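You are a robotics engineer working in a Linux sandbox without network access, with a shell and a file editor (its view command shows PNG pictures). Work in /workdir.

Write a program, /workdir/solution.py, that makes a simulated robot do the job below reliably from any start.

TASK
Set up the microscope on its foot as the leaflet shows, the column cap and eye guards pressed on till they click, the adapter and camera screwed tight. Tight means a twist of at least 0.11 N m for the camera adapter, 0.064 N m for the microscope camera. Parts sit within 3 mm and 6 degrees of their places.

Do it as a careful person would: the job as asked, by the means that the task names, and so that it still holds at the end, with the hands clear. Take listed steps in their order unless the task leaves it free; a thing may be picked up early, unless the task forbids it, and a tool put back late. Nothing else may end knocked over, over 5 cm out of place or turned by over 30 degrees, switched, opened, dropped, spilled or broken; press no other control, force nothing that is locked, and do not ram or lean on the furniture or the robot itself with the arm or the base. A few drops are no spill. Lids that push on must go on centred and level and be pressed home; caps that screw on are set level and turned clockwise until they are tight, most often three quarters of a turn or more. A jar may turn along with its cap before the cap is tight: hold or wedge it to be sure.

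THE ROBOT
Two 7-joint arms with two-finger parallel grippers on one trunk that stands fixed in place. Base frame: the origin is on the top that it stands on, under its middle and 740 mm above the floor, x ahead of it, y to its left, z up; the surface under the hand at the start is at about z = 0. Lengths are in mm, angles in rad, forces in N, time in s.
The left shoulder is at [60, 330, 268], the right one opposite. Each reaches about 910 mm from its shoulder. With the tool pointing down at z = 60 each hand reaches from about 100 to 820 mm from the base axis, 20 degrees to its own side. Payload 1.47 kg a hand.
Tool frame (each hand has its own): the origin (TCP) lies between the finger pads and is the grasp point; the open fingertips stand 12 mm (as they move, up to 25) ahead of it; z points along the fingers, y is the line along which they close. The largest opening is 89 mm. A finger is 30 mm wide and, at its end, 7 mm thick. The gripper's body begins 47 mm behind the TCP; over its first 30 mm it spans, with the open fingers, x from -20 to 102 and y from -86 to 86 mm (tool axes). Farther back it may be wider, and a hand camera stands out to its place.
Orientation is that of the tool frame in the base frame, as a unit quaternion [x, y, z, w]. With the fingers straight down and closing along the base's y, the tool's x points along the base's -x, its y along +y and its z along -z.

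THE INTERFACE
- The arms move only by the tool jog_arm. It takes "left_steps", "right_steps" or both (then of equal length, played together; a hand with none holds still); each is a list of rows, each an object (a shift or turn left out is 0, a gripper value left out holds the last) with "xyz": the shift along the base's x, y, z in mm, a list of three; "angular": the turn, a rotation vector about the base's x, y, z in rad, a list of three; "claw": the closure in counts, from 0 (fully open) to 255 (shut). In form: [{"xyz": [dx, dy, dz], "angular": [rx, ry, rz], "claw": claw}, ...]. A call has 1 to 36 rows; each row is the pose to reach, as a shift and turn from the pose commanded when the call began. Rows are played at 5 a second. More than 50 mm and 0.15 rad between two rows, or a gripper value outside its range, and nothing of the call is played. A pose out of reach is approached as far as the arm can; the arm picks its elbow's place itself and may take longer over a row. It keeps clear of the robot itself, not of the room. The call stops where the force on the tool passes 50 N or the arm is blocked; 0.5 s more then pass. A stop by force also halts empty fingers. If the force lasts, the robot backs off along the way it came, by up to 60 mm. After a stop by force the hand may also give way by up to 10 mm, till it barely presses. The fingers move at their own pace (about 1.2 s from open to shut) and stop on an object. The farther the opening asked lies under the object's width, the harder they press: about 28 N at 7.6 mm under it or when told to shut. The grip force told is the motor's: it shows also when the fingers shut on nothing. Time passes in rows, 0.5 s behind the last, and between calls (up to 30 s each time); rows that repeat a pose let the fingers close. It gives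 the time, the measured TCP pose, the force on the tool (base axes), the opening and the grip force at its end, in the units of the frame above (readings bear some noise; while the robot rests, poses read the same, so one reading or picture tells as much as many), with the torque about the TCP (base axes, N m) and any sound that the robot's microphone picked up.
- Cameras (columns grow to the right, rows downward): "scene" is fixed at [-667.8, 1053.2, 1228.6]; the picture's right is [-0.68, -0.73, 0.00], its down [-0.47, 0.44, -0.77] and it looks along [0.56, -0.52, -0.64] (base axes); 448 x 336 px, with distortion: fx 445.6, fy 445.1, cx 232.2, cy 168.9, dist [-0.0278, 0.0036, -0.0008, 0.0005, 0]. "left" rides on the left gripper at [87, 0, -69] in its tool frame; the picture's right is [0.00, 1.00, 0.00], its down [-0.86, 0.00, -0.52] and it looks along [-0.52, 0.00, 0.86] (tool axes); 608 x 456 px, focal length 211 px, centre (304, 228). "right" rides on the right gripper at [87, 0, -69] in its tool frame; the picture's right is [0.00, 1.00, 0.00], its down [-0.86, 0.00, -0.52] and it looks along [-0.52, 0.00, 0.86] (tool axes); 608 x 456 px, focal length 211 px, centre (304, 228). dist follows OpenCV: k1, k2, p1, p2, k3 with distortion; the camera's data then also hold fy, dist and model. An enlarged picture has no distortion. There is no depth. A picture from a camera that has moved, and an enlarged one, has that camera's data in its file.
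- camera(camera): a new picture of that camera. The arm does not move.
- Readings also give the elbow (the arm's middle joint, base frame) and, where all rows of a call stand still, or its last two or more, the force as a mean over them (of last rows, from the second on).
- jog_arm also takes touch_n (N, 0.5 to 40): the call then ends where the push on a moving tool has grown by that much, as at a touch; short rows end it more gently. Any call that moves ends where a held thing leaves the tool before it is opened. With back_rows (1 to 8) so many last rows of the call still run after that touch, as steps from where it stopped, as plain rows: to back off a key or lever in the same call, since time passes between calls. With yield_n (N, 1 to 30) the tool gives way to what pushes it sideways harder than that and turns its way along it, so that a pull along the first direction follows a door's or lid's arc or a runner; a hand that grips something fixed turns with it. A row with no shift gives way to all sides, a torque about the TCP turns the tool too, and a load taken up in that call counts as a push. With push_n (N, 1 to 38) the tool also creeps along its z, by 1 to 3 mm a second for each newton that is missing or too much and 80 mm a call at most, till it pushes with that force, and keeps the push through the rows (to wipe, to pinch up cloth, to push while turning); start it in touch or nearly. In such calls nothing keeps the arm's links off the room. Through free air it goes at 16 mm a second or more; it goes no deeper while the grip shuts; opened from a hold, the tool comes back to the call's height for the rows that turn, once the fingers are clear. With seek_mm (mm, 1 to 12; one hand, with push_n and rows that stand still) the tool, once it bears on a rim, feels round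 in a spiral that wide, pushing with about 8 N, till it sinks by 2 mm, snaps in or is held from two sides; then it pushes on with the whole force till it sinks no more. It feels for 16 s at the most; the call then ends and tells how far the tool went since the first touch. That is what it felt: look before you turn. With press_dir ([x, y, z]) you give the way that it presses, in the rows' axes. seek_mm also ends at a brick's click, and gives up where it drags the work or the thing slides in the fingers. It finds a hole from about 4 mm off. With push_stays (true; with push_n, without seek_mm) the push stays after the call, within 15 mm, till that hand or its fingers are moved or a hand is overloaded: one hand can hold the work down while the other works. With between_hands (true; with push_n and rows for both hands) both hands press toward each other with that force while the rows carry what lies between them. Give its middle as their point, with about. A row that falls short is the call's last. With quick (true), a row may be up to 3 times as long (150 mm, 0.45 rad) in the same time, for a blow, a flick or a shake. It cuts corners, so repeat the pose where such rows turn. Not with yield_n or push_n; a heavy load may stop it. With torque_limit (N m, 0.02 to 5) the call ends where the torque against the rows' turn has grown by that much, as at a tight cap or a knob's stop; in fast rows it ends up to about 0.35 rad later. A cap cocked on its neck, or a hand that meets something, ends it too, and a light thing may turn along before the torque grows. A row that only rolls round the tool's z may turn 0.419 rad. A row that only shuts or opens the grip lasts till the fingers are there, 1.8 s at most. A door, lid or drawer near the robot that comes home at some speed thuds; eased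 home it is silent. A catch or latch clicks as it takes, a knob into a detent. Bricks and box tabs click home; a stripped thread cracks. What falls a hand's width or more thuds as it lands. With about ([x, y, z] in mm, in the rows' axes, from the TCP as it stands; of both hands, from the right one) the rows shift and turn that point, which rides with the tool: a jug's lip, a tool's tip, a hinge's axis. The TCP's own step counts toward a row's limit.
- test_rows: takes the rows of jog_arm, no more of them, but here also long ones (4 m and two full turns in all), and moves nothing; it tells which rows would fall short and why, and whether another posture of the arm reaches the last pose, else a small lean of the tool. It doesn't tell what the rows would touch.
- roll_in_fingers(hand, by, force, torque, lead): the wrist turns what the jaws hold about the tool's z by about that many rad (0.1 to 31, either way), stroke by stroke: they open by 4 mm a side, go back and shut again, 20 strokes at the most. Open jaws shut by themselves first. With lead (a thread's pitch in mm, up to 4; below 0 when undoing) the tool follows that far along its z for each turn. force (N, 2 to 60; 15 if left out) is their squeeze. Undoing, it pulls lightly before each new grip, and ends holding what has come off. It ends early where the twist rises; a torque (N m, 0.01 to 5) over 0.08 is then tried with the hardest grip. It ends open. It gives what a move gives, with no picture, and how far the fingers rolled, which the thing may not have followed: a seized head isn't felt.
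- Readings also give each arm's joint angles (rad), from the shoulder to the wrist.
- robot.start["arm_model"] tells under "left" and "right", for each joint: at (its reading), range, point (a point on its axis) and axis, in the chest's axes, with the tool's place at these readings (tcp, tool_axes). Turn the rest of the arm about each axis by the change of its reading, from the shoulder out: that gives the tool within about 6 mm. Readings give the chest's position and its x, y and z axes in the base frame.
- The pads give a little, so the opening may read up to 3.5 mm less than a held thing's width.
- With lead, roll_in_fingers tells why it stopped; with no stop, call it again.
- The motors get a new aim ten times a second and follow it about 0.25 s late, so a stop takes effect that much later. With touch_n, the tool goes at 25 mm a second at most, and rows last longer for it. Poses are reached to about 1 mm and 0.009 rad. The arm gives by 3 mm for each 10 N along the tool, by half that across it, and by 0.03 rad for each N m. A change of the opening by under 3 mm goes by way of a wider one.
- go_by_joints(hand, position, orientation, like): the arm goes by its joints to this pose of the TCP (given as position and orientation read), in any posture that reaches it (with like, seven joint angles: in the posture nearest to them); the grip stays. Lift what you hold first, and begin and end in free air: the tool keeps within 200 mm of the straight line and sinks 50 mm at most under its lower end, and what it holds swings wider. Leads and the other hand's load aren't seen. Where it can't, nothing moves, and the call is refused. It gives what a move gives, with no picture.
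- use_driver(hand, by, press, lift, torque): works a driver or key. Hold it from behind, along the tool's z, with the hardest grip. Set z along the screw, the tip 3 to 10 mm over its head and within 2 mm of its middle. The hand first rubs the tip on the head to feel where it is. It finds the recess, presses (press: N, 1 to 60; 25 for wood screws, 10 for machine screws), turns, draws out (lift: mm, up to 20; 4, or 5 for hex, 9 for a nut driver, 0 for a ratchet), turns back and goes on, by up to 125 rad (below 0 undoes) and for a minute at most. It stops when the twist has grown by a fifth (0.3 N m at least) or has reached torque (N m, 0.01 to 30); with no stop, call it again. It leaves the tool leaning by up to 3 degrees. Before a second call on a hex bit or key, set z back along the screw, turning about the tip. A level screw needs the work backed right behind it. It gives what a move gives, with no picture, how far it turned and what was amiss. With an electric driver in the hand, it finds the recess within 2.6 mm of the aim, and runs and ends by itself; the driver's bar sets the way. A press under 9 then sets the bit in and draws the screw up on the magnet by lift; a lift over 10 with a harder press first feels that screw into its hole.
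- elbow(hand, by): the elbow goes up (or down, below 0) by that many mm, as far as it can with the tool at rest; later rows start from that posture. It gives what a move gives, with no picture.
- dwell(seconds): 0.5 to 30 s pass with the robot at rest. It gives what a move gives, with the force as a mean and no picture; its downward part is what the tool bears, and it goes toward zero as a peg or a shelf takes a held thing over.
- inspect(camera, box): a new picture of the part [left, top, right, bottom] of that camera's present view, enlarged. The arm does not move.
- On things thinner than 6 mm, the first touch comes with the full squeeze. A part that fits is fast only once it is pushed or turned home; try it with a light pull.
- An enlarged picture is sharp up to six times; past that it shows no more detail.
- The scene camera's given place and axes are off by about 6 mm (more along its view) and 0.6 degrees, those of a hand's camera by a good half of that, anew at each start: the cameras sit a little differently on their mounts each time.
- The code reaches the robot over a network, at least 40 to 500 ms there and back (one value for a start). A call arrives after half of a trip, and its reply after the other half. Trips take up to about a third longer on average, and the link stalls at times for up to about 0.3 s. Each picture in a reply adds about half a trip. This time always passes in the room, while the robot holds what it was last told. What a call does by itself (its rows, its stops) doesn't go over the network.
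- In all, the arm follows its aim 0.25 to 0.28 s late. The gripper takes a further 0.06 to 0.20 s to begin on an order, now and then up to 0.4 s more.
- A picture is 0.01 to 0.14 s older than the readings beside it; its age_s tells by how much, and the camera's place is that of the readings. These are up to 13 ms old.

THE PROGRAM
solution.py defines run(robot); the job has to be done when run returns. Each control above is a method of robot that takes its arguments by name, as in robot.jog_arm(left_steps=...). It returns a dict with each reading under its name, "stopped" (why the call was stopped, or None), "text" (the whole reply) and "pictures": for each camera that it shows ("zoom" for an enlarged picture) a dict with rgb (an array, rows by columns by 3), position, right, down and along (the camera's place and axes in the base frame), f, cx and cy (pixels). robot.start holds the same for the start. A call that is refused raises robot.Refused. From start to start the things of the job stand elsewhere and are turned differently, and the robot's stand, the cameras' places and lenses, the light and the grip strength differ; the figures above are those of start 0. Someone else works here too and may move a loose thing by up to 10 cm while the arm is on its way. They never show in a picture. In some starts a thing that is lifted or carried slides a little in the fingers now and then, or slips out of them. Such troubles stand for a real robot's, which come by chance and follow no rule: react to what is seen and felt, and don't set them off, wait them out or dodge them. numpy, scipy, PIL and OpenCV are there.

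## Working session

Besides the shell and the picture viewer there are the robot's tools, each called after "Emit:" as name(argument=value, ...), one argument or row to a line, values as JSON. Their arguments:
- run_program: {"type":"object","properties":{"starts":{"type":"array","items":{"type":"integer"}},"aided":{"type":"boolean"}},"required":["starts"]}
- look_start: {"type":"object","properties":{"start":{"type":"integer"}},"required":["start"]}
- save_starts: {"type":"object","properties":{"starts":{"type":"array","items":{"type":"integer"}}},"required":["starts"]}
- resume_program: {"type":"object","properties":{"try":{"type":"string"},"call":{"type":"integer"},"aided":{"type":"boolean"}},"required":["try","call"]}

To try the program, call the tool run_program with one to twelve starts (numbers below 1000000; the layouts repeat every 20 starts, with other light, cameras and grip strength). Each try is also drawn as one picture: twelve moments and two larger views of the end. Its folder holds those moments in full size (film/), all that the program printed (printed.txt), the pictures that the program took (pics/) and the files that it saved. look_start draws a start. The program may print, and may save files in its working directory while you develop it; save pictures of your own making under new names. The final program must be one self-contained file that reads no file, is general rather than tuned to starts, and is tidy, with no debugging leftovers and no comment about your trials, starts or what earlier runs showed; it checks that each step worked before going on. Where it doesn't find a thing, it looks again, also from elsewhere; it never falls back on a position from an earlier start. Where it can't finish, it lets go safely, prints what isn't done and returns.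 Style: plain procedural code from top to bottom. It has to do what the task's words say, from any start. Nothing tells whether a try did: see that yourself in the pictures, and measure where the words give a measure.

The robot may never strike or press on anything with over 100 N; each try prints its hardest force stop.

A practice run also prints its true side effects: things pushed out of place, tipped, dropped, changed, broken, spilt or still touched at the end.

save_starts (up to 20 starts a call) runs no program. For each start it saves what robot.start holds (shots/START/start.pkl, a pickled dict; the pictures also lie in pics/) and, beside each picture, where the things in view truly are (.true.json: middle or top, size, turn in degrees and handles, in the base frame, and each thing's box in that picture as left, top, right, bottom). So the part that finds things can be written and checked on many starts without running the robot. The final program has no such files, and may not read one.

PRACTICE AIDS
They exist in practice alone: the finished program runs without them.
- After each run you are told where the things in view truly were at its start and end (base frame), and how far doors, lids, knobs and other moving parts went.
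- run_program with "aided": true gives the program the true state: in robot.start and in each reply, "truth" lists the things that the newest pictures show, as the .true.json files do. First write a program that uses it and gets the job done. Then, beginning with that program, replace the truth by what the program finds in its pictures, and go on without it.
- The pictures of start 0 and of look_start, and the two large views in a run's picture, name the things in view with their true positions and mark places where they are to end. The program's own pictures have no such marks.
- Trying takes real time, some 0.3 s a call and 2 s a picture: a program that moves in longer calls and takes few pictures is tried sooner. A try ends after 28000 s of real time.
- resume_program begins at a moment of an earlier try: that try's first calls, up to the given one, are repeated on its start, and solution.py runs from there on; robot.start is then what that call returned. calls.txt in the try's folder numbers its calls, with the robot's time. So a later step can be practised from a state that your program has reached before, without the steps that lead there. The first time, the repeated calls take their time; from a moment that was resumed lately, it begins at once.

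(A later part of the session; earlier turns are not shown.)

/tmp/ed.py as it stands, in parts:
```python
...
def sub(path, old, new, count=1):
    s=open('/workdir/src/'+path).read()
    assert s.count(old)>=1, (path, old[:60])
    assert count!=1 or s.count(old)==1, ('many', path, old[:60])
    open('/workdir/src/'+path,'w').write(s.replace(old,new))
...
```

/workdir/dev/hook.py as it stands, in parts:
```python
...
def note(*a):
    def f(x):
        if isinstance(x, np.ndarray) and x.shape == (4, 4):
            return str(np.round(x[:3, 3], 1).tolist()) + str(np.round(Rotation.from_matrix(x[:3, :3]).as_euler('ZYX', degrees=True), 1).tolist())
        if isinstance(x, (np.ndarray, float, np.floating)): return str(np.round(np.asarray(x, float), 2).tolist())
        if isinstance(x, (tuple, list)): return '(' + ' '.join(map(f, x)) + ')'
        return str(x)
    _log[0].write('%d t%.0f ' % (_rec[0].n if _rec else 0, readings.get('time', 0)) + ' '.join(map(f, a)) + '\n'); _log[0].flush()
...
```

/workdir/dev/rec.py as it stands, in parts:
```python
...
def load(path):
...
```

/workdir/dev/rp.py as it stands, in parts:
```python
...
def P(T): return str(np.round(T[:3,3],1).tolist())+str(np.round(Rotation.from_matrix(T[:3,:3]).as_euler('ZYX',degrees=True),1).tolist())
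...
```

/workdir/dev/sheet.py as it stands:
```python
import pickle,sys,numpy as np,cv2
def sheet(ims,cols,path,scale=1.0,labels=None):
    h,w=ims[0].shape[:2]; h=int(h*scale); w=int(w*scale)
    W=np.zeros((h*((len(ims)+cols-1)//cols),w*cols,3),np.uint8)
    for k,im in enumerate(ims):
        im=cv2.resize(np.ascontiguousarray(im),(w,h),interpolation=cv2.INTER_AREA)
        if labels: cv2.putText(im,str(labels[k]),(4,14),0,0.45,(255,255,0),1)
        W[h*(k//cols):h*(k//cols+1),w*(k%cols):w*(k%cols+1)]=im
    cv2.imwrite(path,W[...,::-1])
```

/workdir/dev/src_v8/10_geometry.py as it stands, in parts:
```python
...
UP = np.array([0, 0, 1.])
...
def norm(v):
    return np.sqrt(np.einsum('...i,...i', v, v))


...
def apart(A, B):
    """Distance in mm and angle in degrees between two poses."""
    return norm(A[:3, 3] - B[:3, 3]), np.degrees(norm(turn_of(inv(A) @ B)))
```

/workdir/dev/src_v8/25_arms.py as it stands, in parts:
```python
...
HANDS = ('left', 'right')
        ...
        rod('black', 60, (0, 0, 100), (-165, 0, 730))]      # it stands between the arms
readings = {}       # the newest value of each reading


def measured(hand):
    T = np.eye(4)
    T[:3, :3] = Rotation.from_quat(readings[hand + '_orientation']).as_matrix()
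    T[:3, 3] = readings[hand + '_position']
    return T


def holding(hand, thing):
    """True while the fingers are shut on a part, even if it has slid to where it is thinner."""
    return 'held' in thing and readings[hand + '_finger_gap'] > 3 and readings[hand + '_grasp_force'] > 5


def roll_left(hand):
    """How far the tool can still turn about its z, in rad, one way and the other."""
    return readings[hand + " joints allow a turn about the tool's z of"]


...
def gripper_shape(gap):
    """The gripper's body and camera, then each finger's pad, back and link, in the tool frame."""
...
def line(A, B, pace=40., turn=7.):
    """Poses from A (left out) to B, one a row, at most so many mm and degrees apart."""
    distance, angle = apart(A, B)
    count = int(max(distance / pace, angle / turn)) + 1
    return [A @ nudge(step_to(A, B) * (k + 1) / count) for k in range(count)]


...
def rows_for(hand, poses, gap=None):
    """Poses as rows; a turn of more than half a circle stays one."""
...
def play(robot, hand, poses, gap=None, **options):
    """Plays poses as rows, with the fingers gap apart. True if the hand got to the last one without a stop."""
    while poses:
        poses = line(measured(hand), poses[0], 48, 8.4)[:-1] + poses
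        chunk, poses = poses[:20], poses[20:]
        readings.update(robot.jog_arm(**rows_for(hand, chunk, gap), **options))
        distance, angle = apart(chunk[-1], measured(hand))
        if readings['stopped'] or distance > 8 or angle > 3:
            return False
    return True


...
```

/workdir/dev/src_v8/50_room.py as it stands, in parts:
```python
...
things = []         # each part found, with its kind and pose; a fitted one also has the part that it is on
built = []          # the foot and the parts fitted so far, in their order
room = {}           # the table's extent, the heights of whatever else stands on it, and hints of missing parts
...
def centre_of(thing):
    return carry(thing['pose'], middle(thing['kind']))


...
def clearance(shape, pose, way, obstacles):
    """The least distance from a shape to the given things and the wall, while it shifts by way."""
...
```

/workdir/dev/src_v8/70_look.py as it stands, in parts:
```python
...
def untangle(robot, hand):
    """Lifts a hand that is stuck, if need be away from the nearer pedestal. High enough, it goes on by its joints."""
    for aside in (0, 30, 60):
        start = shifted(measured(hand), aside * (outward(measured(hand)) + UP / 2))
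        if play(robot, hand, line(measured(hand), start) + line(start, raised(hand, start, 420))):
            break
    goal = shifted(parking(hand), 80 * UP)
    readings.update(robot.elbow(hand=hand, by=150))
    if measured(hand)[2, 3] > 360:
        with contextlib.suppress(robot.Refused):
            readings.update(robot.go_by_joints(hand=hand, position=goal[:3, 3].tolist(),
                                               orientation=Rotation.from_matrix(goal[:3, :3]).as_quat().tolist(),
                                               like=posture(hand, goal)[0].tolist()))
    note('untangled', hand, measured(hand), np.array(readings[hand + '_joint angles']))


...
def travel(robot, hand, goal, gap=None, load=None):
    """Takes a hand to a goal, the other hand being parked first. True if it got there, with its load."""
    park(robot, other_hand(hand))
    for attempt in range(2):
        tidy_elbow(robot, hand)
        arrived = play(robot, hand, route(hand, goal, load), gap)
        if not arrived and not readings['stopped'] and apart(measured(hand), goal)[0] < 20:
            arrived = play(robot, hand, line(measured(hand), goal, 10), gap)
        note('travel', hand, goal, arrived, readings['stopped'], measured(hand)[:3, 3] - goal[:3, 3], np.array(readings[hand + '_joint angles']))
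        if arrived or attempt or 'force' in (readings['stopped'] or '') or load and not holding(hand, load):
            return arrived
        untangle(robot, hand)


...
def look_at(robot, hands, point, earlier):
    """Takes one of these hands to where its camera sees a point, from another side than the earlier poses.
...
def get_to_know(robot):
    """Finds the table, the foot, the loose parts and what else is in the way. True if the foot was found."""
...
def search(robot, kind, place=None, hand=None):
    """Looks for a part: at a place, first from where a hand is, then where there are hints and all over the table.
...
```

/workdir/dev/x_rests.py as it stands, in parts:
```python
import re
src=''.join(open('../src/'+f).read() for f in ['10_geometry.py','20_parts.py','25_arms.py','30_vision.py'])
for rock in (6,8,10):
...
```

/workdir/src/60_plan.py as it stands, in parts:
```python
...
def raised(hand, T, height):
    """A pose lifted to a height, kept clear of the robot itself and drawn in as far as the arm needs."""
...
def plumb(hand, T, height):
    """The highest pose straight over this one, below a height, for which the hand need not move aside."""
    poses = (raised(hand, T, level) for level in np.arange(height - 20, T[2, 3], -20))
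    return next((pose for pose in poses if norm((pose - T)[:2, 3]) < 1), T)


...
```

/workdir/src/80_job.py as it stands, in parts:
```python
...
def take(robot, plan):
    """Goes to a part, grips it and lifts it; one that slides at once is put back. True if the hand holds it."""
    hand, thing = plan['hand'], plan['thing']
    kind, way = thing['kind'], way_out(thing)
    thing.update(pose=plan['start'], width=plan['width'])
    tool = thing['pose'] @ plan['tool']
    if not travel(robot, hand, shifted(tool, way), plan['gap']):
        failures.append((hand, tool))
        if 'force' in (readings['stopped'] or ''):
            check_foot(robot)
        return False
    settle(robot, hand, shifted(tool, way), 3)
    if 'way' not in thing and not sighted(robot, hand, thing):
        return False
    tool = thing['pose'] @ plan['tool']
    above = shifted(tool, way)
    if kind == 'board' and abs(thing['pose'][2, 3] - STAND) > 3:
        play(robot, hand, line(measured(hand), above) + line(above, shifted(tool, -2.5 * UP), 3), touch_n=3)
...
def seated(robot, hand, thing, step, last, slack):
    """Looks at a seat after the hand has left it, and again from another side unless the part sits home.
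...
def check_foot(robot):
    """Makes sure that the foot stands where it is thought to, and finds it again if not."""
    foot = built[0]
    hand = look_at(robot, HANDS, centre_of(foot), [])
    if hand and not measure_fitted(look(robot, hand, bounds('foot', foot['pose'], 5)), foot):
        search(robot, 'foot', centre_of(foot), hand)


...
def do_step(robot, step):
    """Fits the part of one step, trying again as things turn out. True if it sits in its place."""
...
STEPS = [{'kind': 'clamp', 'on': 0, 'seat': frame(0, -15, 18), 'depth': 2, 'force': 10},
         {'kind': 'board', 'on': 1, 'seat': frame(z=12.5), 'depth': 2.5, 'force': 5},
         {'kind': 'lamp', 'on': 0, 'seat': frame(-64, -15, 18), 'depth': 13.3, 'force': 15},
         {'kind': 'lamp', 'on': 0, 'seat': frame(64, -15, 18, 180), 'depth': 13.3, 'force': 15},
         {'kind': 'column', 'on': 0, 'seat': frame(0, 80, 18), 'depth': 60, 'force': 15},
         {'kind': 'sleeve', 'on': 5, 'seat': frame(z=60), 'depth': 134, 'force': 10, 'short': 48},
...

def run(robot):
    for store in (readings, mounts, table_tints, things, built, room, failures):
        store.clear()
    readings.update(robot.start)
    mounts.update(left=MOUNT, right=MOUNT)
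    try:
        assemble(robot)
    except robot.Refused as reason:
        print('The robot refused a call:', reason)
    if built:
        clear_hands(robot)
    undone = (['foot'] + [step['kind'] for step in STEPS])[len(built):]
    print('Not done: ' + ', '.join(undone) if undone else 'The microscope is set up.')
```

View /workdir/v/s166.png

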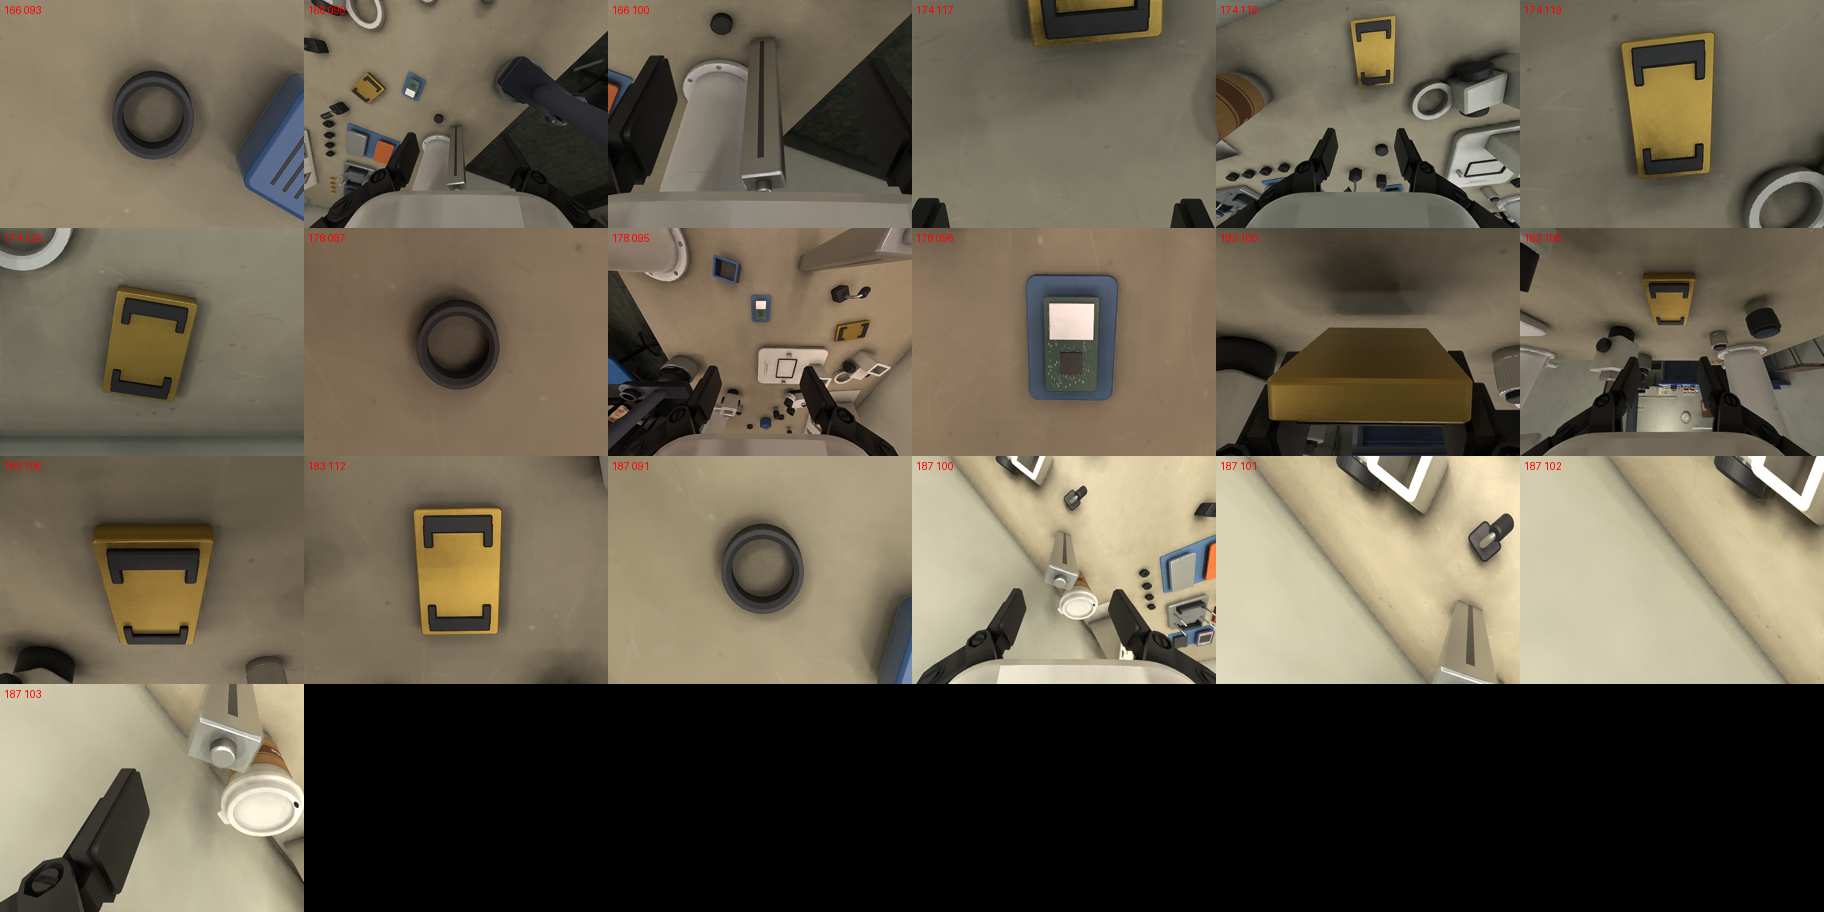

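View /workdir/runs/034_start190/film.png

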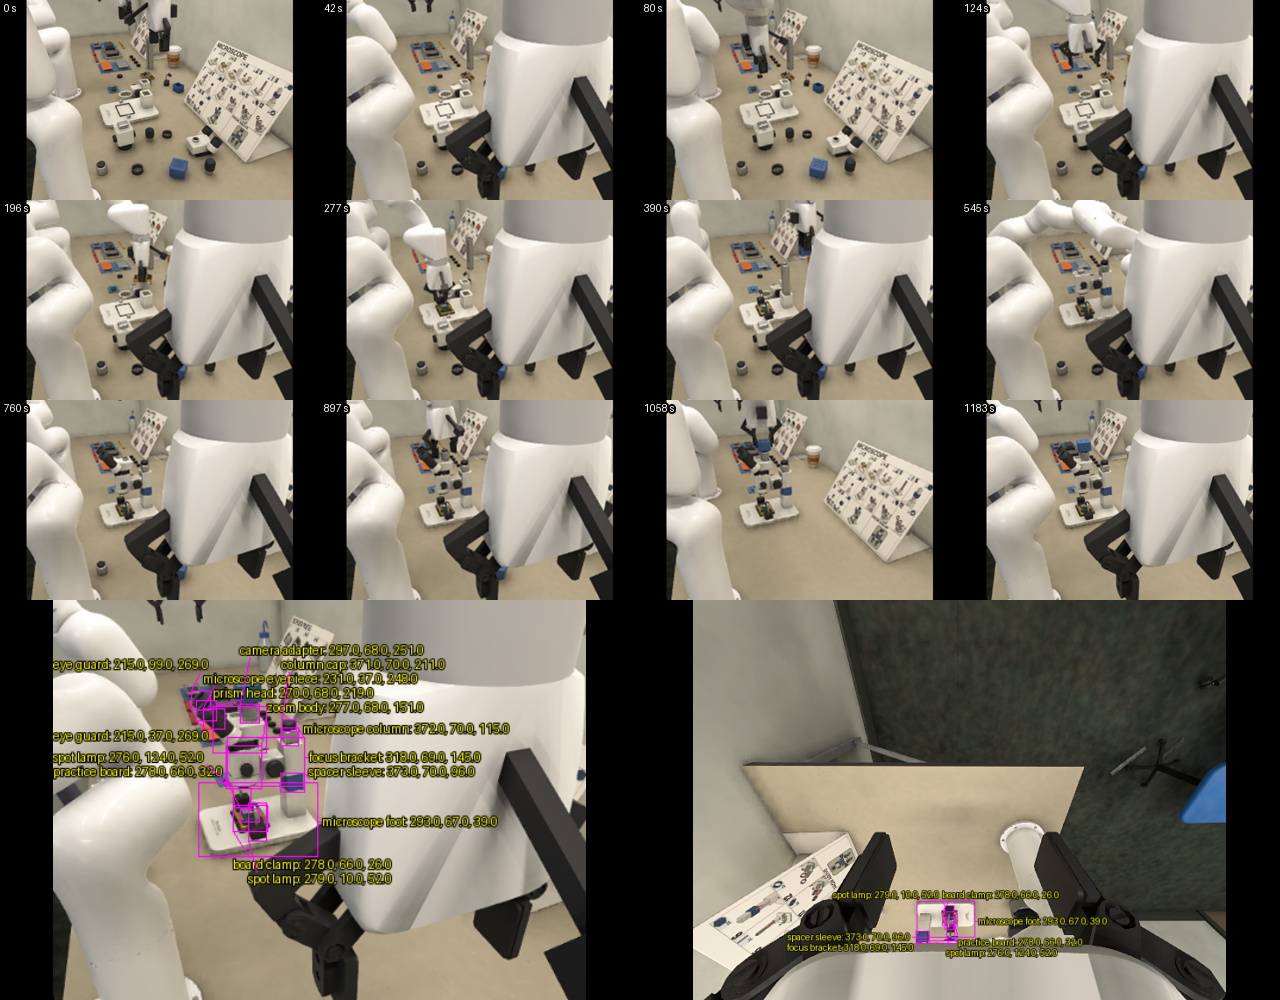

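```bash
cd /workdir && cut -c1-330 runs/037_start189/log.txt | head -50; cat dev/x_189.py; cat dev/rec.py; cat dev/calls.py
```

```text
2 t1123 travel right [500.0, -20.0, 215.0][90.0, 0.0, 180.0] True None [-1.0, -0.9, 0.5] [0.4, 0.24, 0.23, 1.78, -0.06, 1.13, -0.92]
5 t1123 recognise camera (([533.2, 34.8, 23.0][-14.8, 89.9, 91.0] 1.19) ([529.3, 30.7, 14.4][84.9, -57.9, -0.2] 1.05) ([527.3, 13.5, -0.0][-12.6, 0.0, 0.0] 1.04) ([541.3, 33.3, 22.9][-14.1, 89.8, 86.7] 1.01) ([507.6, 16.5, 14.4][170.1, -57.9, -0.2] 1.0) ([531.9, 4.2, 40.0][25.1, 0.0, -180.0] 0.81) ([551.1, 10.4, 0.0][-18.4, 0.0,
6 t1123 recognise camera (([364.8, -148.0, 14.4][61.5, -57.9, -0.2] 0.75))
9 t1135 travel right [527.7, 35.6, 300.0][-90.0, 0.0, 180.0] True None [-0.43, 0.83, 0.0] [0.72, 0.43, -0.08, 1.27, 0.03, 1.45, 2.22]
11 t1136   confirm [531.9, 34.7, 23.0][-8.5, 89.9, 93.8] 0.27 0.93
11 t1136   confirm [534.7, 36.4, 23.0][-17.0, 89.9, 89.1] 0.35 1.06
11 t1136   confirm [524.2, 29.3, 14.4][92.5, -57.9, -0.2] 0.29 0.93
11 t1136   confirm [528.9, 27.2, 14.3][82.3, -57.9, -0.2] 0.32 0.93
11 t1136   confirm [526.4, 13.3, -0.0][-7.4, -0.0, 0.0] 0.31 0.93
11 t1136   confirm [527.1, 14.4, -0.0][-9.8, 0.0, -0.0] 0.27 0.87
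11 t1136   confirm [531.9, 34.7, 23.0][-24.4, 89.8, 77.9] 0.27 0.9
11 t1136   confirm [541.7, 35.4, 23.0][-7.4, 89.8, 92.1] 0.27 1.03
11 t1136   confirm [533.1, 34.9, 23.0][-14.9, 89.9, 90.6] 0.24 0.91
11 t1136   confirm [542.4, 35.4, 23.0][-5.6, 89.9, 95.5] 0.22 0.95
11 t1136   confirm [527.7, 37.3, 23.0][-15.9, 89.9, 94.2] 0.19 0.75
11 t1136   confirm [548.1, 31.0, 23.0][-29.6, 89.9, 93.9] 0.2 0.88
11 t1136   confirm [537.9, 33.4, 23.0][-4.0, 89.9, 90.8] 0.32 1.0
11 t1136   confirm [548.8, 34.0, 23.0][-9.8, 89.9, 91.5] 0.2 0.9
11 t1136   confirm [538.2, 17.2, 23.0][-78.7, 89.9, 88.3] 0.26 0.7
11 t1136   confirm [548.0, -19.9, 23.0][-69.5, 89.8, 92.1] 0.36 0.57
11 t1136   confirm [512.5, 27.1, 23.0][41.4, 89.9, 90.0] 0.27 0.84
11 t1136   confirm [515.9, -9.9, 23.0][35.3, 89.9, 88.1] 0.24 0.43
11 t1136   confirm [524.1, 29.4, 14.4][91.7, -57.9, -0.2] 0.3 0.95
11 t1136   confirm [528.9, 27.1, 14.4][82.3, -57.9, -0.2] 0.32 0.92
11 t1136   confirm [542.0, 26.6, 14.4][68.4, -57.9, -0.2] 0.17 0.88
11 t1136   confirm [534.8, 26.1, 14.4][70.2, -57.9, -0.2] 0.13 0.77
11 t1136   confirm [529.8, 23.6, 14.4][104.7, -57.9, -0.2] 0.22 0.82
11 t1136   confirm [525.7, 28.3, 14.4][117.4, -57.9, -0.2] 0.17 0.83
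11 t1136   confirm [548.2, 26.3, 14.4][28.5, -57.9, -0.2] 0.16 0.83
11 t1136   confirm [544.8, 19.4, 14.4][32.3, -57.9, -0.2] 0.16 0.72
11 t1136   confirm [511.4, 28.6, 14.4][145.4, -57.9, -0.2] 0.18 0.83
11 t1136   confirm [517.1, 23.9, 14.4][142.5, -57.9, -0.2] 0.16 0.79
11 t1136   confirm [536.8, 34.8, 27.7][179.9, 66.5, -77.7] 0.42 1.23
11 t1136   confirm [531.9, 34.6, 23.1][135.3, 80.2, -123.0] 0.29 0.9
11 t1136   confirm [529.5, 31.0, 24.4][84.5, -71.0, -1.6] 0.23 0.94
11 t1136   confirm [534.0, 31.9, 22.7][91.5, -73.9, -15.9] 0.24 0.98
11 t1136   confirm [527.4, 11.6, -1.0][-11.5, -2.6, -5.5] 0.27 0.86
11 t1136   confirm [529.2, 19.9, -4.8][-11.1, -2.5, 7.2] 0.18 0.83
11 t1136   confirm [536.9, 35.5, 28.6][173.8, 66.6, -84.4] 0.51 1.31
11 t1136   confirm [541.1, 34.4, 26.5][55.8, 82.0, 153.3] 0.19 0.9
11 t1136 STEP 16 camera 15:16:30 cpu 15 rss 196
11 t1136 PLAN camera 12.31 left [-11.7, 0.4, 20.0][88.3, 0.0, 90.0] (camera [339.9, -280.0, 23.0][179.9, 89.9, 90.0]) False
17 t1168 travel left [537.9, 15.4, 115.0][-12.4, 25.0, 177.6] False None [6.91, -4.15, 18.52] [0.38, 0.71, 0.21, 1.29, 0.02, 1.43, 0.35]
22 t1176 untangled left [239.9, 620.3, 419.9][90.0, 0.0, 179.8] [-0.98, -0.41, -0.03, 1.89, -0.01, 1.66, 0.56]
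25 t1185 travel left [537.9, 15.4, 115.0][-12.4, 25.0, 177.6] False None [-1.79, 5.05, -12.58] [0.2, 1.01, 0.59, 0.99, -0.25, 1.72, 0.48]
25 t1185 PLAN camera 13.95 right [-21.0, -10.4, 20.0][88.3, 0.0, 90.0] (camera [320.0, 230.1, 23.0][89.9, 89.9, 90.0]) False
29 t1202 untangled left [239.7, 620.7, 419.1][90.0, 0.2, 179.7] [-1.0, -0.41, -0.02, 1.89, 0.0, 1.66, 0.56]
34 t1212 travel right [531.9, 17.0, 127.8][-12.4, 25.0, 177.6] True None [0.66, -0.05, -0.97] [0.69, 0.83, -0.28, 1.12, 0.44, 1.6, 0.58]
35 t1212 identify camera ((camera [538.4, 36.2, 28.6][175.6, 66.6, -84.4] 0.63))
35 t1212 seen camera [538.4, 36.2, 28.6][175.6, 66.6, -84.4] 0.63 (1.68 1.73)
def assemble(robot):
    get_to_know(robot)
    search(robot, 'camera', np.array([500, 0, 0.]))
    do_step(robot, STEPS[-1])
_recognise = recognise
def recognise(*a):
    if _tm.process_time() > 120: raise TimeoutError
    return _recognise(*a)
import pickle,cv2,numpy as np
def load(path):
    out=[]; f=open(path+'/calls.pkl','rb')
    while True:
        try: n,k,r=pickle.load(f)
        except EOFError: break
        if isinstance(r,dict) and r.get('pictures'):
            for p in r['pictures'].values(): p['rgb']=cv2.imdecode(p['rgb'],1)
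        out.append((n,k,r))
    return out
from rp import *
import sys
C,L,view=opened(sys.argv[1]); a,b=int(sys.argv[2]),int(sys.argv[3])
for i in range(a,b+1):
    n,k,r=C[i]
    if not isinstance(r,dict): print(i,n,r); continue
    h=k.get('hand') or k.get('camera') or ('left' if 'left_steps' in k else 'right')
    t=' | '.join(l for l in r['text'].split('\n') if not l.startswith(('left_','right_','chest','left joints','right joints','time','head pan')))
    if n=='inspect': print(i,n,h); continue
    last=k.get(h+'_steps',[{}])[-1]
    print(i,n,h,{a:(len(b) if a.endswith('steps') else b) for a,b in k.items() if a not in('hand','like','orientation','press_dir')}, np.round(last.get('xyz',[]),0), r.get(h+'_position'), r.get(h+'_ft_force'), np.round(r.get(h+'_joint angles',[]),2).tolist(), r.get(h+'_finger_gap'), t[:int(sys.argv[4]) if len(sys.argv)>4 else 160])
```

```bash
cd /workdir/dev && cat rp.py; python calls.py 037_start189 12 40 200; cut -c1-220 ../runs/037_start189/log.txt | sed -n 50,75p; ls ../runs/037_start189 ../runs/037_start189/film
```

```text
"""helpers to replay views of a recorded run"""
from data import *
import re
def note(*a): print(*[np.round(x,2) if isinstance(x,(np.ndarray,float)) else x for x in a])
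def P(T): return str(np.round(T[:3,3],1).tolist())+str(np.round(Rotation.from_matrix(T[:3,:3]).as_euler('ZYX',degrees=True),1).tolist())
def parse(s):
    return [frame(*eval(a),*eval(b)) for a,b in re.findall(r'(\[[-\d., ]+\])(\[[-\d., ]+\])',s)]
def opened(run):
    C=load('/workdir/runs/'+run); readings.update(C[0][2])
    L=open('/workdir/runs/'+run+'/log.txt').read().split('\n')
    T=parse([l for l in L if ' calibrated ' in l][-1]); mounts.update(left=MOUNT@T[1],right=MOUNT@T[2])
    V={}; rd=dict(C[0][2])
    for i,(n,k,r) in enumerate(C):
        if isinstance(r,dict):
            rd.update(r)
            if n=='inspect': V[i]=(k['camera'],r['pictures']['zoom'],rd[k['camera']+'_position'],rd[k['camera']+'_finger_gap'])
    first=[view_of(*V[i]) for i in sorted(V)[:8]]
    for h in HANDS: learn_table_tint(h,[v for v in first if v['hand']==h])
    find_table(first)
    return C,L,lambda i:view_of(*V[i])
def overlay(v,kind,pose,others=()):
    im=np.uint8(255*(np.clip(v['image'],0,255)/255.)**0.8)[...,::-1].copy()
    p,t,r=visible_edges(v,kind,pose,others)
    if len(p):
        for (x,y),rim in zip(project(v,carry(pose,p))[0],r): im[int(np.clip(y+.5,0,455)),int(np.clip(x+.5,0,607))]=(0,0,255) if rim else (0,255,0)
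    return im
def show(ims,n=3):
    ims=list(ims)
    while len(ims)%n: ims.append(0*ims[0])
    cv2.imwrite('/workdir/v/a.png',np.vstack([np.hstack(ims[i:i+n]) for i in range(0,len(ims),n)]))
35 t1212 seen camera [538.4, 36.2, 28.6][175.6, 66.6, -84.4] 0.63 (1.68 1.73)
37 t1219 gripped [-0.15, -0.56, 0.34] 39.9 27.4 [-0.5, 0.1, 0.3]
40 t1228 travel right [339.9, 219.4, 79.2][89.9, 1.5, 179.7] True None [0.02, -0.69, 1.02] [1.07, 0.67, 0.04, 1.53, -0.04, 0.97, -0.44]
42 t1228   held camera [-1.0, -0.8, 1.5][-0.8, 1.9, -0.0] 0.83
43 t1232 set down camera [321.2, 230.4, 23.9][63.4, 89.7, 63.7] 1.0 stopped in row 12 (right hand): the force on the tool changed by as much as was asked; the commanded pose now lies on the row's line, as far along as th
45 t1235 PLAN camera 2.87 right [-11.0, -0.0, 22.0][0.0, 90.0, 0.0] None (46 46 [0.0, 0.0, 35.0][-90.0, 0.0, 180.0] [426.3, -14.1, 396.3][104.5, 43.1, 20.8])
47 t1245 travel right [342.0, 230.0, 108.9][179.9, 0.0, 179.9] True None [-0.7, 0.23, 0.16] [0.88, 0.67, 0.3, 1.48, -0.22, 1.03, -1.91]
48 t1245 identify camera ((camera [320.2, 229.7, 23.0][89.6, 89.9, 90.2] 0.72))
48 t1245 seen camera [320.2, 229.7, 23.0][89.6, 89.9, 90.2] 0.72 (0.37 0.43)
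50 t1251 gripped [0.04, 0.03, -0.54] 46.2 27.3 [0.6, 0.3, 1.2]
55 t1267 travel right [441.5, -171.7, 453.0][-74.5, -0.0, -180.0] True None [-0.23, 0.21, -0.42] [0.37, -0.14, 0.02, 1.54, 0.0, 1.74, 1.69]
59 t1277   held camera [-1.9, -0.3, 8.3][-0.3, 0.2, -0.2] 0.69
59 t1277   held camera [2.3, -2.9, 4.5][0.1, 6.6, 0.1] 0.58
66 t1298 HANDOVER True [0.6, -0.2, -0.9][-0.1, 0.1, -0.1] 
76 t1335 travel left [340.2, -260.6, 70.9][-89.9, -0.1, 179.9] True None [-0.32, -0.71, -0.56] [0.66, 0.94, 0.73, 1.3, -0.64, 1.13, -0.12]
78 t1336   held camera [-0.4, 0.2, 6.9][0.0, 1.9, -0.2] 0.75
79 t1340 set down camera [340.6, -259.9, 0.3][0.2, 0.1, -0.1] 0.33 stopped in row 11 (left hand): the force on the tool changed by as much as was asked; the commanded pose now lies on the row's line, as far along as the 
81 t1342 PLAN camera 0.14 left [0.0, -0.0, 39.0][-0.0, 0.0, 180.0] None False
82 t1343 elbow left [0.85, 0.86, 0.44, 1.24, -0.38, 1.16, -0.24] [208.9, 125.0, 421.3]
85 t1346 travel left [340.0, -260.0, 114.0][-90.0, 0.0, 180.0] True None [-0.8, -0.2, 0.52] [0.82, 0.79, 0.46, 1.3, -0.36, 1.13, -0.26]
86 t1346 identify camera ((camera [341.0, -259.1, -0.0][-89.8, 0.0, -0.0] 0.87))
86 t1346 seen camera [341.0, -259.1, -0.0][-89.8, 0.0, -0.0] 0.87 (1.33 0.17)
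89 t1354 gripped [0.31, 0.9, -0.28] 46.0 27.0 [-1.1, 0.1, 0.3]
91 t1360 travel left [395.6, 20.7, 320.4][-96.8, 0.4, -179.0] True None [0.58, -1.37, 1.24] [0.3, -0.09, 0.44, 1.86, 0.02, 1.35, -0.96]
93 t1360   held camera [-0.2, 0.5, -0.0][-0.0, 0.9, 0.3] 0.73
93 t1360   measured head [-0.9, -0.1, -0.3][0.7, 0.4, 0.6] 0.79
../runs/037_start189:
calls.pkl
calls.txt
film
film.png
log.txt
pics
printed.txt
solution.py
state_11.pkl

../runs/037_start189/film:
00_1118s.png
01_1181s.png
02_1181s.png
03_1245s.png
04_1245s.png
05_1313s.png
06_1313s.png
07_1387s.png
08_1387s.png
09_1460s.png
10_1460s.png
11_1505s.pngTraceback (most recent call last):
  File "/workdir/dev/calls.py", line 3, in <module>
    C,L,view=opened(sys.argv[1]); a,b=int(sys.argv[2]),int(sys.argv[3])
             ~~~~~~^^^^^^^^^^^^^
  File "/workdir/dev/rp.py", line 11, in opened
    T=parse([l for l in L if ' calibrated ' in l][-1]); mounts.update(left=MOUNT@T[1],right=MOUNT@T[2])
            ~~~~~~~~~~~~~~~~~~~~~~~~~~~~~~~~~~~~~^^^^
IndexError: list index out of range
```

```bash
cd /workdir/dev && cat data.py | head -20; cat > q1.py <<'E'
from rp import *
import pickle
C = load('/workdir/runs/037_start189')
readings.update(pickle.load(open('/workdir/shots/0/start.pkl','rb')))
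readings.update({k:v for k,v in C[0][2].items()})
print([k for k in C[0][2]])
s = pickle.load(open('/workdir/runs/037_start189/state_11.pkl','rb'))
things[:] = s['things']; built[:] = s['built']; room.update(s['room'])
for t in things: print(t['kind'], P(t['pose']))
for i in range(12, 35):
    n,k,r = C[i]
    h=k.get('hand') or k.get('camera') or ('left' if 'left_steps' in k else 'right')
    t=' | '.join(l for l in r['text'].split('\n') if not l.startswith(('left_','right_','chest','left joints','right joints','time','head pan')))
    readings.update(r)
    d = {t_['kind']: round(float(clearance(gripper_shape(round(readings[h+'_finger_gap'])), measured(h), 0*UP, [t_])),0) for t_ in things}
    d = {a:b for a,b in d.items() if b<25}
    print(i,n,h,len(k.get(h+'_steps',[])), P(measured(h)), r.get(h+'_ft_force'), r.get(h+'_wrist_torque'), np.round(r.get(h+'_joint angles',[]),2).tolist(), d, t[:150])
E
python q1.py
```

```text
import sys,glob,pickle; sys.path.insert(0,'/workdir/dev')
from rec import load
from sheet import sheet
for f in sorted(glob.glob('/workdir/src/*.py')): exec(compile(open(f).read(),f,'exec'))
NAMES={'microscope foot':'foot','board clamp':'clamp','practice board':'board','spot lamp':'lamp','microscope column':'column','spacer sleeve':'sleeve','focus bracket':'bracket','column cap':'cap','zoom body':'zoom','prism head':'head','microscope eyepiece':'eyepiece','eye guard':'guard','camera adapter':'adapter','microscope camera':'camera'}
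OFF={'lamp':(-7.5,0),'bracket':(0,53.7),'head':(0,4.9)}
def true_things(C):
    d={}
    for n,k,r in C:
        if isinstance(r,dict):
            for t in r.get('truth',[]):
                if t['name'] in NAMES:
                    kind=NAMES[t['name']]; c=t['centre']
                    if not any(kk==kind and np.hypot(cc[0]-c[0],cc[1]-c[1])<5 for kk,cc in d):
                        d[kind,tuple(c)]=frame(c[0],c[1],12 if kind=='board' else 0,t['yaw'])@frame(*OFF.get(kind,(0,0)))
    return [(k[0],T) for k,T in d.items()]
def survey_data(path):
    C=load(path); rd=dict(C[0][2]); pics=[]
    for n,k,r in C[1:]:
        if n in('camera','inspect'):
['stopped', 'text', 'time', 'left_position', 'left_orientation', 'left_ft_force', 'left_wrist_torque', 'left_finger_gap', 'left_grasp_force', 'left_joint angles', 'left_elbow', 'right_position', 'right_orientation', 'right_ft_force', 'right_wrist_torque', 'right_finger_gap', 'right_grasp_force', 'right_joint angles', 'right_elbow', 'chest position', 'chest axes', '1.00 times; it has an f, cx and cy of its own', 'pictures', 'arm_model']
foot [392.7, 18.4, 0.4][-89.5, 0.2, -0.0]
cap [472.7, 18.6, 204.6][-89.8, -0.3, 0.1]
sleeve [472.9, 18.7, 78.3][-90.0, 0.0, 0.1]
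adapter [396.9, 19.8, 235.2][-92.6, 0.1, 0.9]
clamp [377.9, 16.9, 19.5][-89.5, -0.5, -0.2]
guard [317.7, -7.9, 264.5][-92.7, -0.1, 35.2]
zoom [378.0, 19.3, 102.7][-90.2, 0.8, -0.0]
lamp [378.4, -45.8, 19.3][90.0, -0.6, 0.4]
eyepiece [346.2, 52.9, 229.1][-92.7, -0.2, 35.8]
lamp [377.4, 82.4, 19.7][-89.9, -0.2, -0.0]
guard [320.7, 53.8, 264.2][-92.6, -0.1, 35.7]
bracket [472.6, 18.4, 113.4][-89.7, -0.2, -0.1]
eyepiece [342.9, -9.1, 228.8][-92.6, -0.0, 35.5]
head [375.1, 20.0, 185.0][-92.6, -0.1, 0.7]
board [377.8, 17.0, 31.8][-89.6, -0.3, -0.2]
column [473.1, 18.0, 19.0][-89.8, -0.5, 0.1]
camera [536.9, 35.5, 28.6][173.8, 66.6, -84.4]
12 jog_arm right 20 [449.1, -508.8, 339.7][-89.8, -0.1, -179.8] [-0.4, 0.0, 0.3] [-0.02, 0.02, -0.01] [0.15, -0.2, -0.52, 1.91, -0.1, 1.41, 1.23] {} 
13 jog_arm right 12 [239.0, -621.1, 340.8][-90.1, -0.1, 179.8] [-0.3, -0.4, -0.8] [0.03, -0.02, 0.0] [-0.1, -0.63, -0.65, 2.14, -0.37, 1.53, 0.94] {} 
14 test_rows left 34 [239.7, 619.4, 339.9][89.7, -0.1, 179.9] None None [] {} every row is in reach
15 test_rows left 23 [239.7, 619.4, 339.9][89.7, -0.1, 179.9] None None [] {} every row is in reach
16 jog_arm left 20 [521.4, 197.7, 340.0][7.1, 20.0, 177.7] [-0.6, 1.0, 0.8] [-0.01, 0.01, 0.03] [0.12, 0.3, 0.1, 1.31, 0.13, 1.84, 0.36] {} 
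17 jog_arm left 12 [544.8, 11.2, 133.5][-12.3, 17.9, 176.7] [-10.9, 4.0, 20.8] [-0.8, -3.08, 0.07] [0.38, 0.71, 0.21, 1.29, 0.02, 1.43, 0.35] {} 
18 jog_arm left 9 [453.6, 71.1, 402.2][-12.1, 25.0, 177.6] [0.3, 0.2, -0.5] [-0.01, -0.06, 0.01] [0.35, 0.47, 0.24, 0.9, 0.1, 2.17, 0.42] {} heard: pop
19 jog_arm left 3 [469.1, 61.6, 410.7][-12.2, 24.9, 177.4] [-0.4, 0.0, 0.0] [0.01, 0.04, 0.0] [0.4, 0.7, 0.24, 0.48, 0.08, 2.35, 0.46] {} left hand out of reach, approached as far as the arm can: row 1 (row 1: the arm is stretched; short by 14.0 mm and 0.0 rad)
20 jog_arm left 5 [469.0, 60.9, 409.9][-12.2, 25.0, 177.5] [0.0, 0.5, 0.8] [-0.03, 0.0, 0.01] [0.41, 0.7, 0.24, 0.48, 0.08, 2.35, 0.46] {} left hand out of reach, approached as far as the arm can: row 1 (row 1: the arm is stretched; short by 33.0 mm and 0.0 rad)
21 elbow left 0 [469.1, 61.0, 409.6][-12.2, 25.0, 177.5] [-0.5, -0.3, -0.2] [-0.03, 0.02, 0.03] [0.4, 0.7, 0.24, 0.48, 0.08, 2.35, 0.46] {} left hand out of reach, approached as far as the arm can: row 1
22 go_by_joints left 0 [239.9, 620.3, 419.9][90.0, 0.0, 179.8] [-0.8, 0.1, 0.9] [0.03, 0.03, 0.0] [-0.98, -0.41, -0.03, 1.89, -0.01, 1.66, 0.56] {} 
23 jog_arm left 20 [464.6, 152.8, 420.6][-1.6, 22.5, 178.1] [0.1, 0.3, -0.2] [0.03, -0.01, -0.03] [-0.15, 0.35, 0.67, 1.09, 0.0, 2.11, 0.5] {} 
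24 jog_arm left 13 [543.9, 8.8, 132.1][-12.1, 17.5, 176.6] [-11.2, 2.9, 23.5] [-0.75, -3.33, -0.01] [0.11, 0.8, 0.64, 1.29, -0.26, 1.44, 0.52] {} 
25 jog_arm left 2 [536.1, 20.4, 102.4][-12.5, 29.9, 178.2] [2.4, -0.2, 6.6] [-0.07, -0.24, 0.07] [0.2, 1.01, 0.59, 0.99, -0.25, 1.72, 0.48] {'foot': 18.0, 'sleeve': 15.0, 'bracket': 23.0, 'column': 21.0, 'camera': 22.0} 
26 jog_arm left 20 [425.8, 479.3, 334.6][49.2, 14.4, 179.9] [-0.5, 0.0, 0.6] [-0.04, -0.04, -0.01] [-0.66, -0.09, 0.2, 1.8, 0.12, 1.66, 0.39] {} 
27 jog_arm left 4 [426.2, 479.4, 419.4][49.2, 14.4, 179.9] [0.3, 0.0, 0.7] [-0.03, 0.02, 0.03] [-0.65, -0.02, 0.19, 1.49, 0.11, 1.91, 0.42] {} 
28 elbow left 0 [426.2, 479.3, 419.5][49.2, 14.4, 179.9] [-0.2, -0.2, 0.4] [0.0, 0.01, -0.01] [-0.65, -0.03, 0.19, 1.49, 0.11, 1.91, 0.42] {} left hand out of reach, approached as far as the arm can: row 1
29 go_by_joints left 0 [239.7, 620.7, 419.1][90.0, 0.2, 179.7] [-0.6, -0.2, -0.2] [-0.06, -0.02, 0.01] [-1.0, -0.41, -0.02, 1.89, 0.0, 1.66, 0.56] {} 
30 test_rows right 30 [239.1, -621.3, 340.7][-90.0, -0.1, 179.8] None None [] {} every row is in reach
31 jog_arm left 8 [240.4, 619.4, 340.0][89.8, -0.1, -179.6] [0.2, 0.0, -0.2] [-0.01, -0.04, -0.01] [-0.99, -0.46, -0.02, 2.16, -0.01, 1.45, 0.57] {} 
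32 test_rows right 24 [238.8, -621.8, 340.6][-90.1, -0.1, 179.8] None None [] {} every row is in reach
33 jog_arm right 20 [528.7, -233.4, 341.4][-32.4, 18.4, 179.2] [1.2, -0.7, 0.8] [0.0, 0.03, -0.02] [0.45, 0.25, -0.42, 1.4, 0.27, 1.78, 0.61] {} 
34 jog_arm right 13 [532.6, 17.0, 126.8][-12.2, 25.5, 177.9] [0.1, -0.3, 0.6] [0.01, -0.03, 0.04] [0.69, 0.83, -0.28, 1.12, 0.44, 1.6, 0.58] {'sleeve': 14.0, 'bracket': 12.0, 'column': 20.0} 
```

```bash
cd /workdir/dev && cat ed.py && python - <<'E'
from ed import sub
sub('25_arms.py', """readings = {}       # the newest value of each reading
""", """readings = {}       # the newest value of each reading
sounds = []         # what was heard in each move
""")
sub('25_arms.py', """def roll_left(hand):""", '''def touching(hand):
    """True if a hand has been stopped by something or bears on it."""
    return 'force' in (readings['stopped'] or '') or norm(np.array(readings[hand + '_ft_force'])) > 12


def roll_left(hand):''')
sub('25_arms.py', """        readings.update(robot.jog_arm(**rows_for(hand, chunk, gap), **options))
""", """        reply = robot.jog_arm(**rows_for(hand, chunk, gap), **options)
        readings.update(reply)
        sounds.append(reply.get('heard', ''))
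""")
sub('70_look.py', """        if play(robot, hand, line(measured(hand), start) + line(start, raised(hand, start, 420))):
""", """        rise = plumb(hand, start, 420)
        if play(robot, hand, line(measured(hand), start) + line(start, rise) + line(rise, raised(hand, start, 420))):
""")
sub('70_look.py', """        if not arrived and not readings['stopped'] and apart(measured(hand), goal)[0] < 20:""",
 """        if not (arrived or readings['stopped'] or touching(hand)) and apart(measured(hand), goal)[0] < 20:""")
sub('70_look.py', """        if arrived or attempt or 'force' in (readings['stopped'] or '') or load and not holding(hand, load):""",
 """        if arrived or attempt or touching(hand) or load and not holding(hand, load):""")
sub('80_job.py', """        if 'force' in (readings['stopped'] or ''):
            check_foot(robot)""", """        if touching(hand):
            check_foot(robot)""")
sub('80_job.py', """def run(robot):
    for store in (readings, mounts, table_tints, things, built, room, failures):""", '''def popped_off(robot):
    """If a pop was heard, looks at the parts that clicked on. Gives the kinds of those that aren't seen in place."""
    kinds = []
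    for thing, step in zip(built[1:], STEPS):
        if 'click' in step and any('pop' in sound for sound in sounds):
            hand = look_at(robot, HANDS, centre_of(thing), [])
            if not (hand and seated(robot, hand, thing, step, thing['pose'], 4)):
                kinds.append(thing['kind'])
    return kinds


def run(robot):
    for store in (readings, sounds, mounts, table_tints, things, built, room, failures):""")
sub('80_job.py', """    try:
        assemble(robot)
    except""", """    undone = []
    try:
        assemble(robot)
        undone = popped_off(robot)
    except""")
sub('80_job.py', """    undone = (['foot']""", """    undone += (['foot']""")
E
cat > x_189.py <<'E'
def assemble(robot):
    get_to_know(robot)
    search(robot, 'camera', np.array([500, 0, 0.]))
    do_step(robot, STEPS[-1])
    note('SOUNDS', [s for s in sounds if s])
    sounds.append('pop')
_recognise = recognise
def recognise(*a):
    if _tm.process_time() > 120: raise TimeoutError
    return _recognise(*a)
E
cat > q2.py <<'E'
# how often does a failed free move end with more than 12 N, and what sounds occur?
import glob, pickle, collections, numpy as np, re
snd = collections.Counter(); big = []; heavy = 0
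for p in sorted(glob.glob('/workdir/runs/0[23]*/calls.pkl')):
    f = open(p, 'rb'); i = -1
    while True:
        try: n, k, r = pickle.load(f)
        except Exception: break
        i += 1
        if not isinstance(r, dict): continue
        if 'heard' in r:
            snd[r['heard']] += 1
            if 'pop' in r['heard']: print('POP', p[14:27], i)
        if n == 'jog_arm' and len(k) == 1:
            h = 'left' if 'left_steps' in k else 'right'
            F = np.linalg.norm(r[h + '_ft_force'])
            if len(k[h + '_steps']) > 4 and F > 12: big.append((p[14:27], i, round(F), bool(r['stopped'])))
print(snd); print(len(big), big)
E
python q2.py; cd ..; dev/mk.sh dev/state189.pkl "" dev/x_189.py
```

```text
import re,sys
def sub(path, old, new, count=1):
    s=open('/workdir/src/'+path).read()
    assert s.count(old)>=1, (path, old[:60])
    assert count!=1 or s.count(old)==1, ('many', path, old[:60])
    open('/workdir/src/'+path,'w').write(s.replace(old,new))
def func(path, name, new):
    """replace a top-level function (with decorators)"""
    s=open('/workdir/src/'+path).read()
    m=re.search(r'^(@[^\n]*\n)*def '+name+r'\(.*?(?=^\S|\Z)', re.sub(r'(?m)^def '+name+r'\(', lambda x:x.group(0), s), re.S|re.M)
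    start=m.start(); d=s.index('def '+name+'(',start)
    n=re.search(r'\n\n+(?=\S)', s[d:]); end=d+n.start()+1 if n else len(s)
    open('/workdir/src/'+path,'w').write(s[:start]+new.strip('\n')+'\n'+s[end:])
POP 036_start189/ 61
POP 036_start189/ 504
POP 037_start189/ 18
Counter({'snap': 117, 'thud': 25, 'thud, thud': 3, 'pop': 3})
2 [('037_start189/', 17, 24, False), ('037_start189/', 24, 26, False)]
  File "<stdin>", line 29
    for store in (readings, mounts, table_tints, things, built, room, failures):""", '''def popped_off(robot):
                                                                                     ^
SyntaxError: unterminated triple-quoted string literal (detected at line 49)
```

```bash
cd /workdir/dev && python - <<'E'
from ed import sub
sub('25_arms.py', """readings = {}       # the newest value of each reading
""", """readings = {}       # the newest value of each reading
sounds = []         # what was heard in each move
""")
sub('25_arms.py', """def roll_left(hand):""", '''def touching(hand):
    """True if a hand has been stopped by something or bears on it."""
    return 'force' in (readings['stopped'] or '') or norm(np.array(readings[hand + '_ft_force'])) > 12


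def roll_left(hand):''')
sub('25_arms.py', """        readings.update(robot.jog_arm(**rows_for(hand, chunk, gap), **options))
""", """        reply = robot.jog_arm(**rows_for(hand, chunk, gap), **options)
        readings.update(reply)
        sounds.append(reply.get('heard', ''))
""")
sub('70_look.py', """        if play(robot, hand, line(measured(hand), start) + line(start, raised(hand, start, 420))):
""", """        rise = plumb(hand, start, 420)
        if play(robot, hand, line(measured(hand), start) + line(start, rise) + line(rise, raised(hand, start, 420))):
""")
sub('70_look.py', """        if not arrived and not readings['stopped'] and apart(measured(hand), goal)[0] < 20:""",
 """        if not (arrived or readings['stopped'] or touching(hand)) and apart(measured(hand), goal)[0] < 20:""")
sub('70_look.py', """        if arrived or attempt or 'force' in (readings['stopped'] or '') or load and not holding(hand, load):""",
 """        if arrived or attempt or touching(hand) or load and not holding(hand, load):""")
sub('80_job.py', """        if 'force' in (readings['stopped'] or ''):
            check_foot(robot)""", """        if touching(hand):
            check_foot(robot)""")
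sub('80_job.py', """def run(robot):
    for store in (readings, mounts, table_tints, things, built, room, failures):""", '''def popped_off(robot):
    """If a pop was heard, looks at the parts that clicked on. Gives the kinds of those that aren't seen in place."""
    kinds = []
    for thing, step in zip(built[1:], STEPS):
        if 'click' in step and any('pop' in sound for sound in sounds):
            hand = look_at(robot, HANDS, centre_of(thing), [])
            if not (hand and seated(robot, hand, thing, step, thing['pose'], 4)):
                kinds.append(thing['kind'])
    return kinds


def run(robot):
    for store in (readings, sounds, mounts, table_tints, things, built, room, failures):''')
sub('80_job.py', """    try:
        assemble(robot)
    except""", """    undone = []
    try:
        assemble(robot)
        undone = popped_off(robot)
    except""")
sub('80_job.py', """    undone = (['foot']""", """    undone += (['foot']""")
E
cd ..; dev/mk.sh dev/state189.pkl "" dev/x_189.py; diff -r src dev/src_v8 | grep -c '^<'; cat src/10_geometry.py | head -40
```

```text
50
"""Sets up the stereo microscope on its foot, in the leaflet's order.

Every part is described by a few rounded blocks. The hand cameras find the parts by their colours and measure them
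by their edges: on the table, between the fingers and in their seats. For each step the easier hand and grip are
chosen; a part that is out of reach is first moved to a free spot, and one that has fallen over is stood up by
passing it from hand to hand. Lengths are in mm, and angles in degrees unless they come from or go to the robot.
"""

import contextlib
import functools
import itertools

import cv2
import numpy as np
from scipy.ndimage import minimum_filter1d
from scipy.spatial import ConvexHull
from scipy.spatial.transform import Rotation


# ------------------------------------------------------------------ frames

UP = np.array([0, 0, 1.])


def frame(x=0., y=0., z=0., yaw=0., pitch=0., roll=0.):
    """A pose as a 4 x 4 matrix, from mm and degrees."""
    T = np.eye(4)
    T[:3, :3] = Rotation.from_euler('ZYX', [yaw, pitch, roll], degrees=True).as_matrix()
    T[:3, 3] = x, y, z
    return T


def nudge(step):
    """A pose from a shift and a rotation vector."""
    T = np.eye(4)
    T[:3, :3] = cv2.Rodrigues(np.array(step[3:6], float))[0]
    T[:3, 3] = step[:3]
    return T
```

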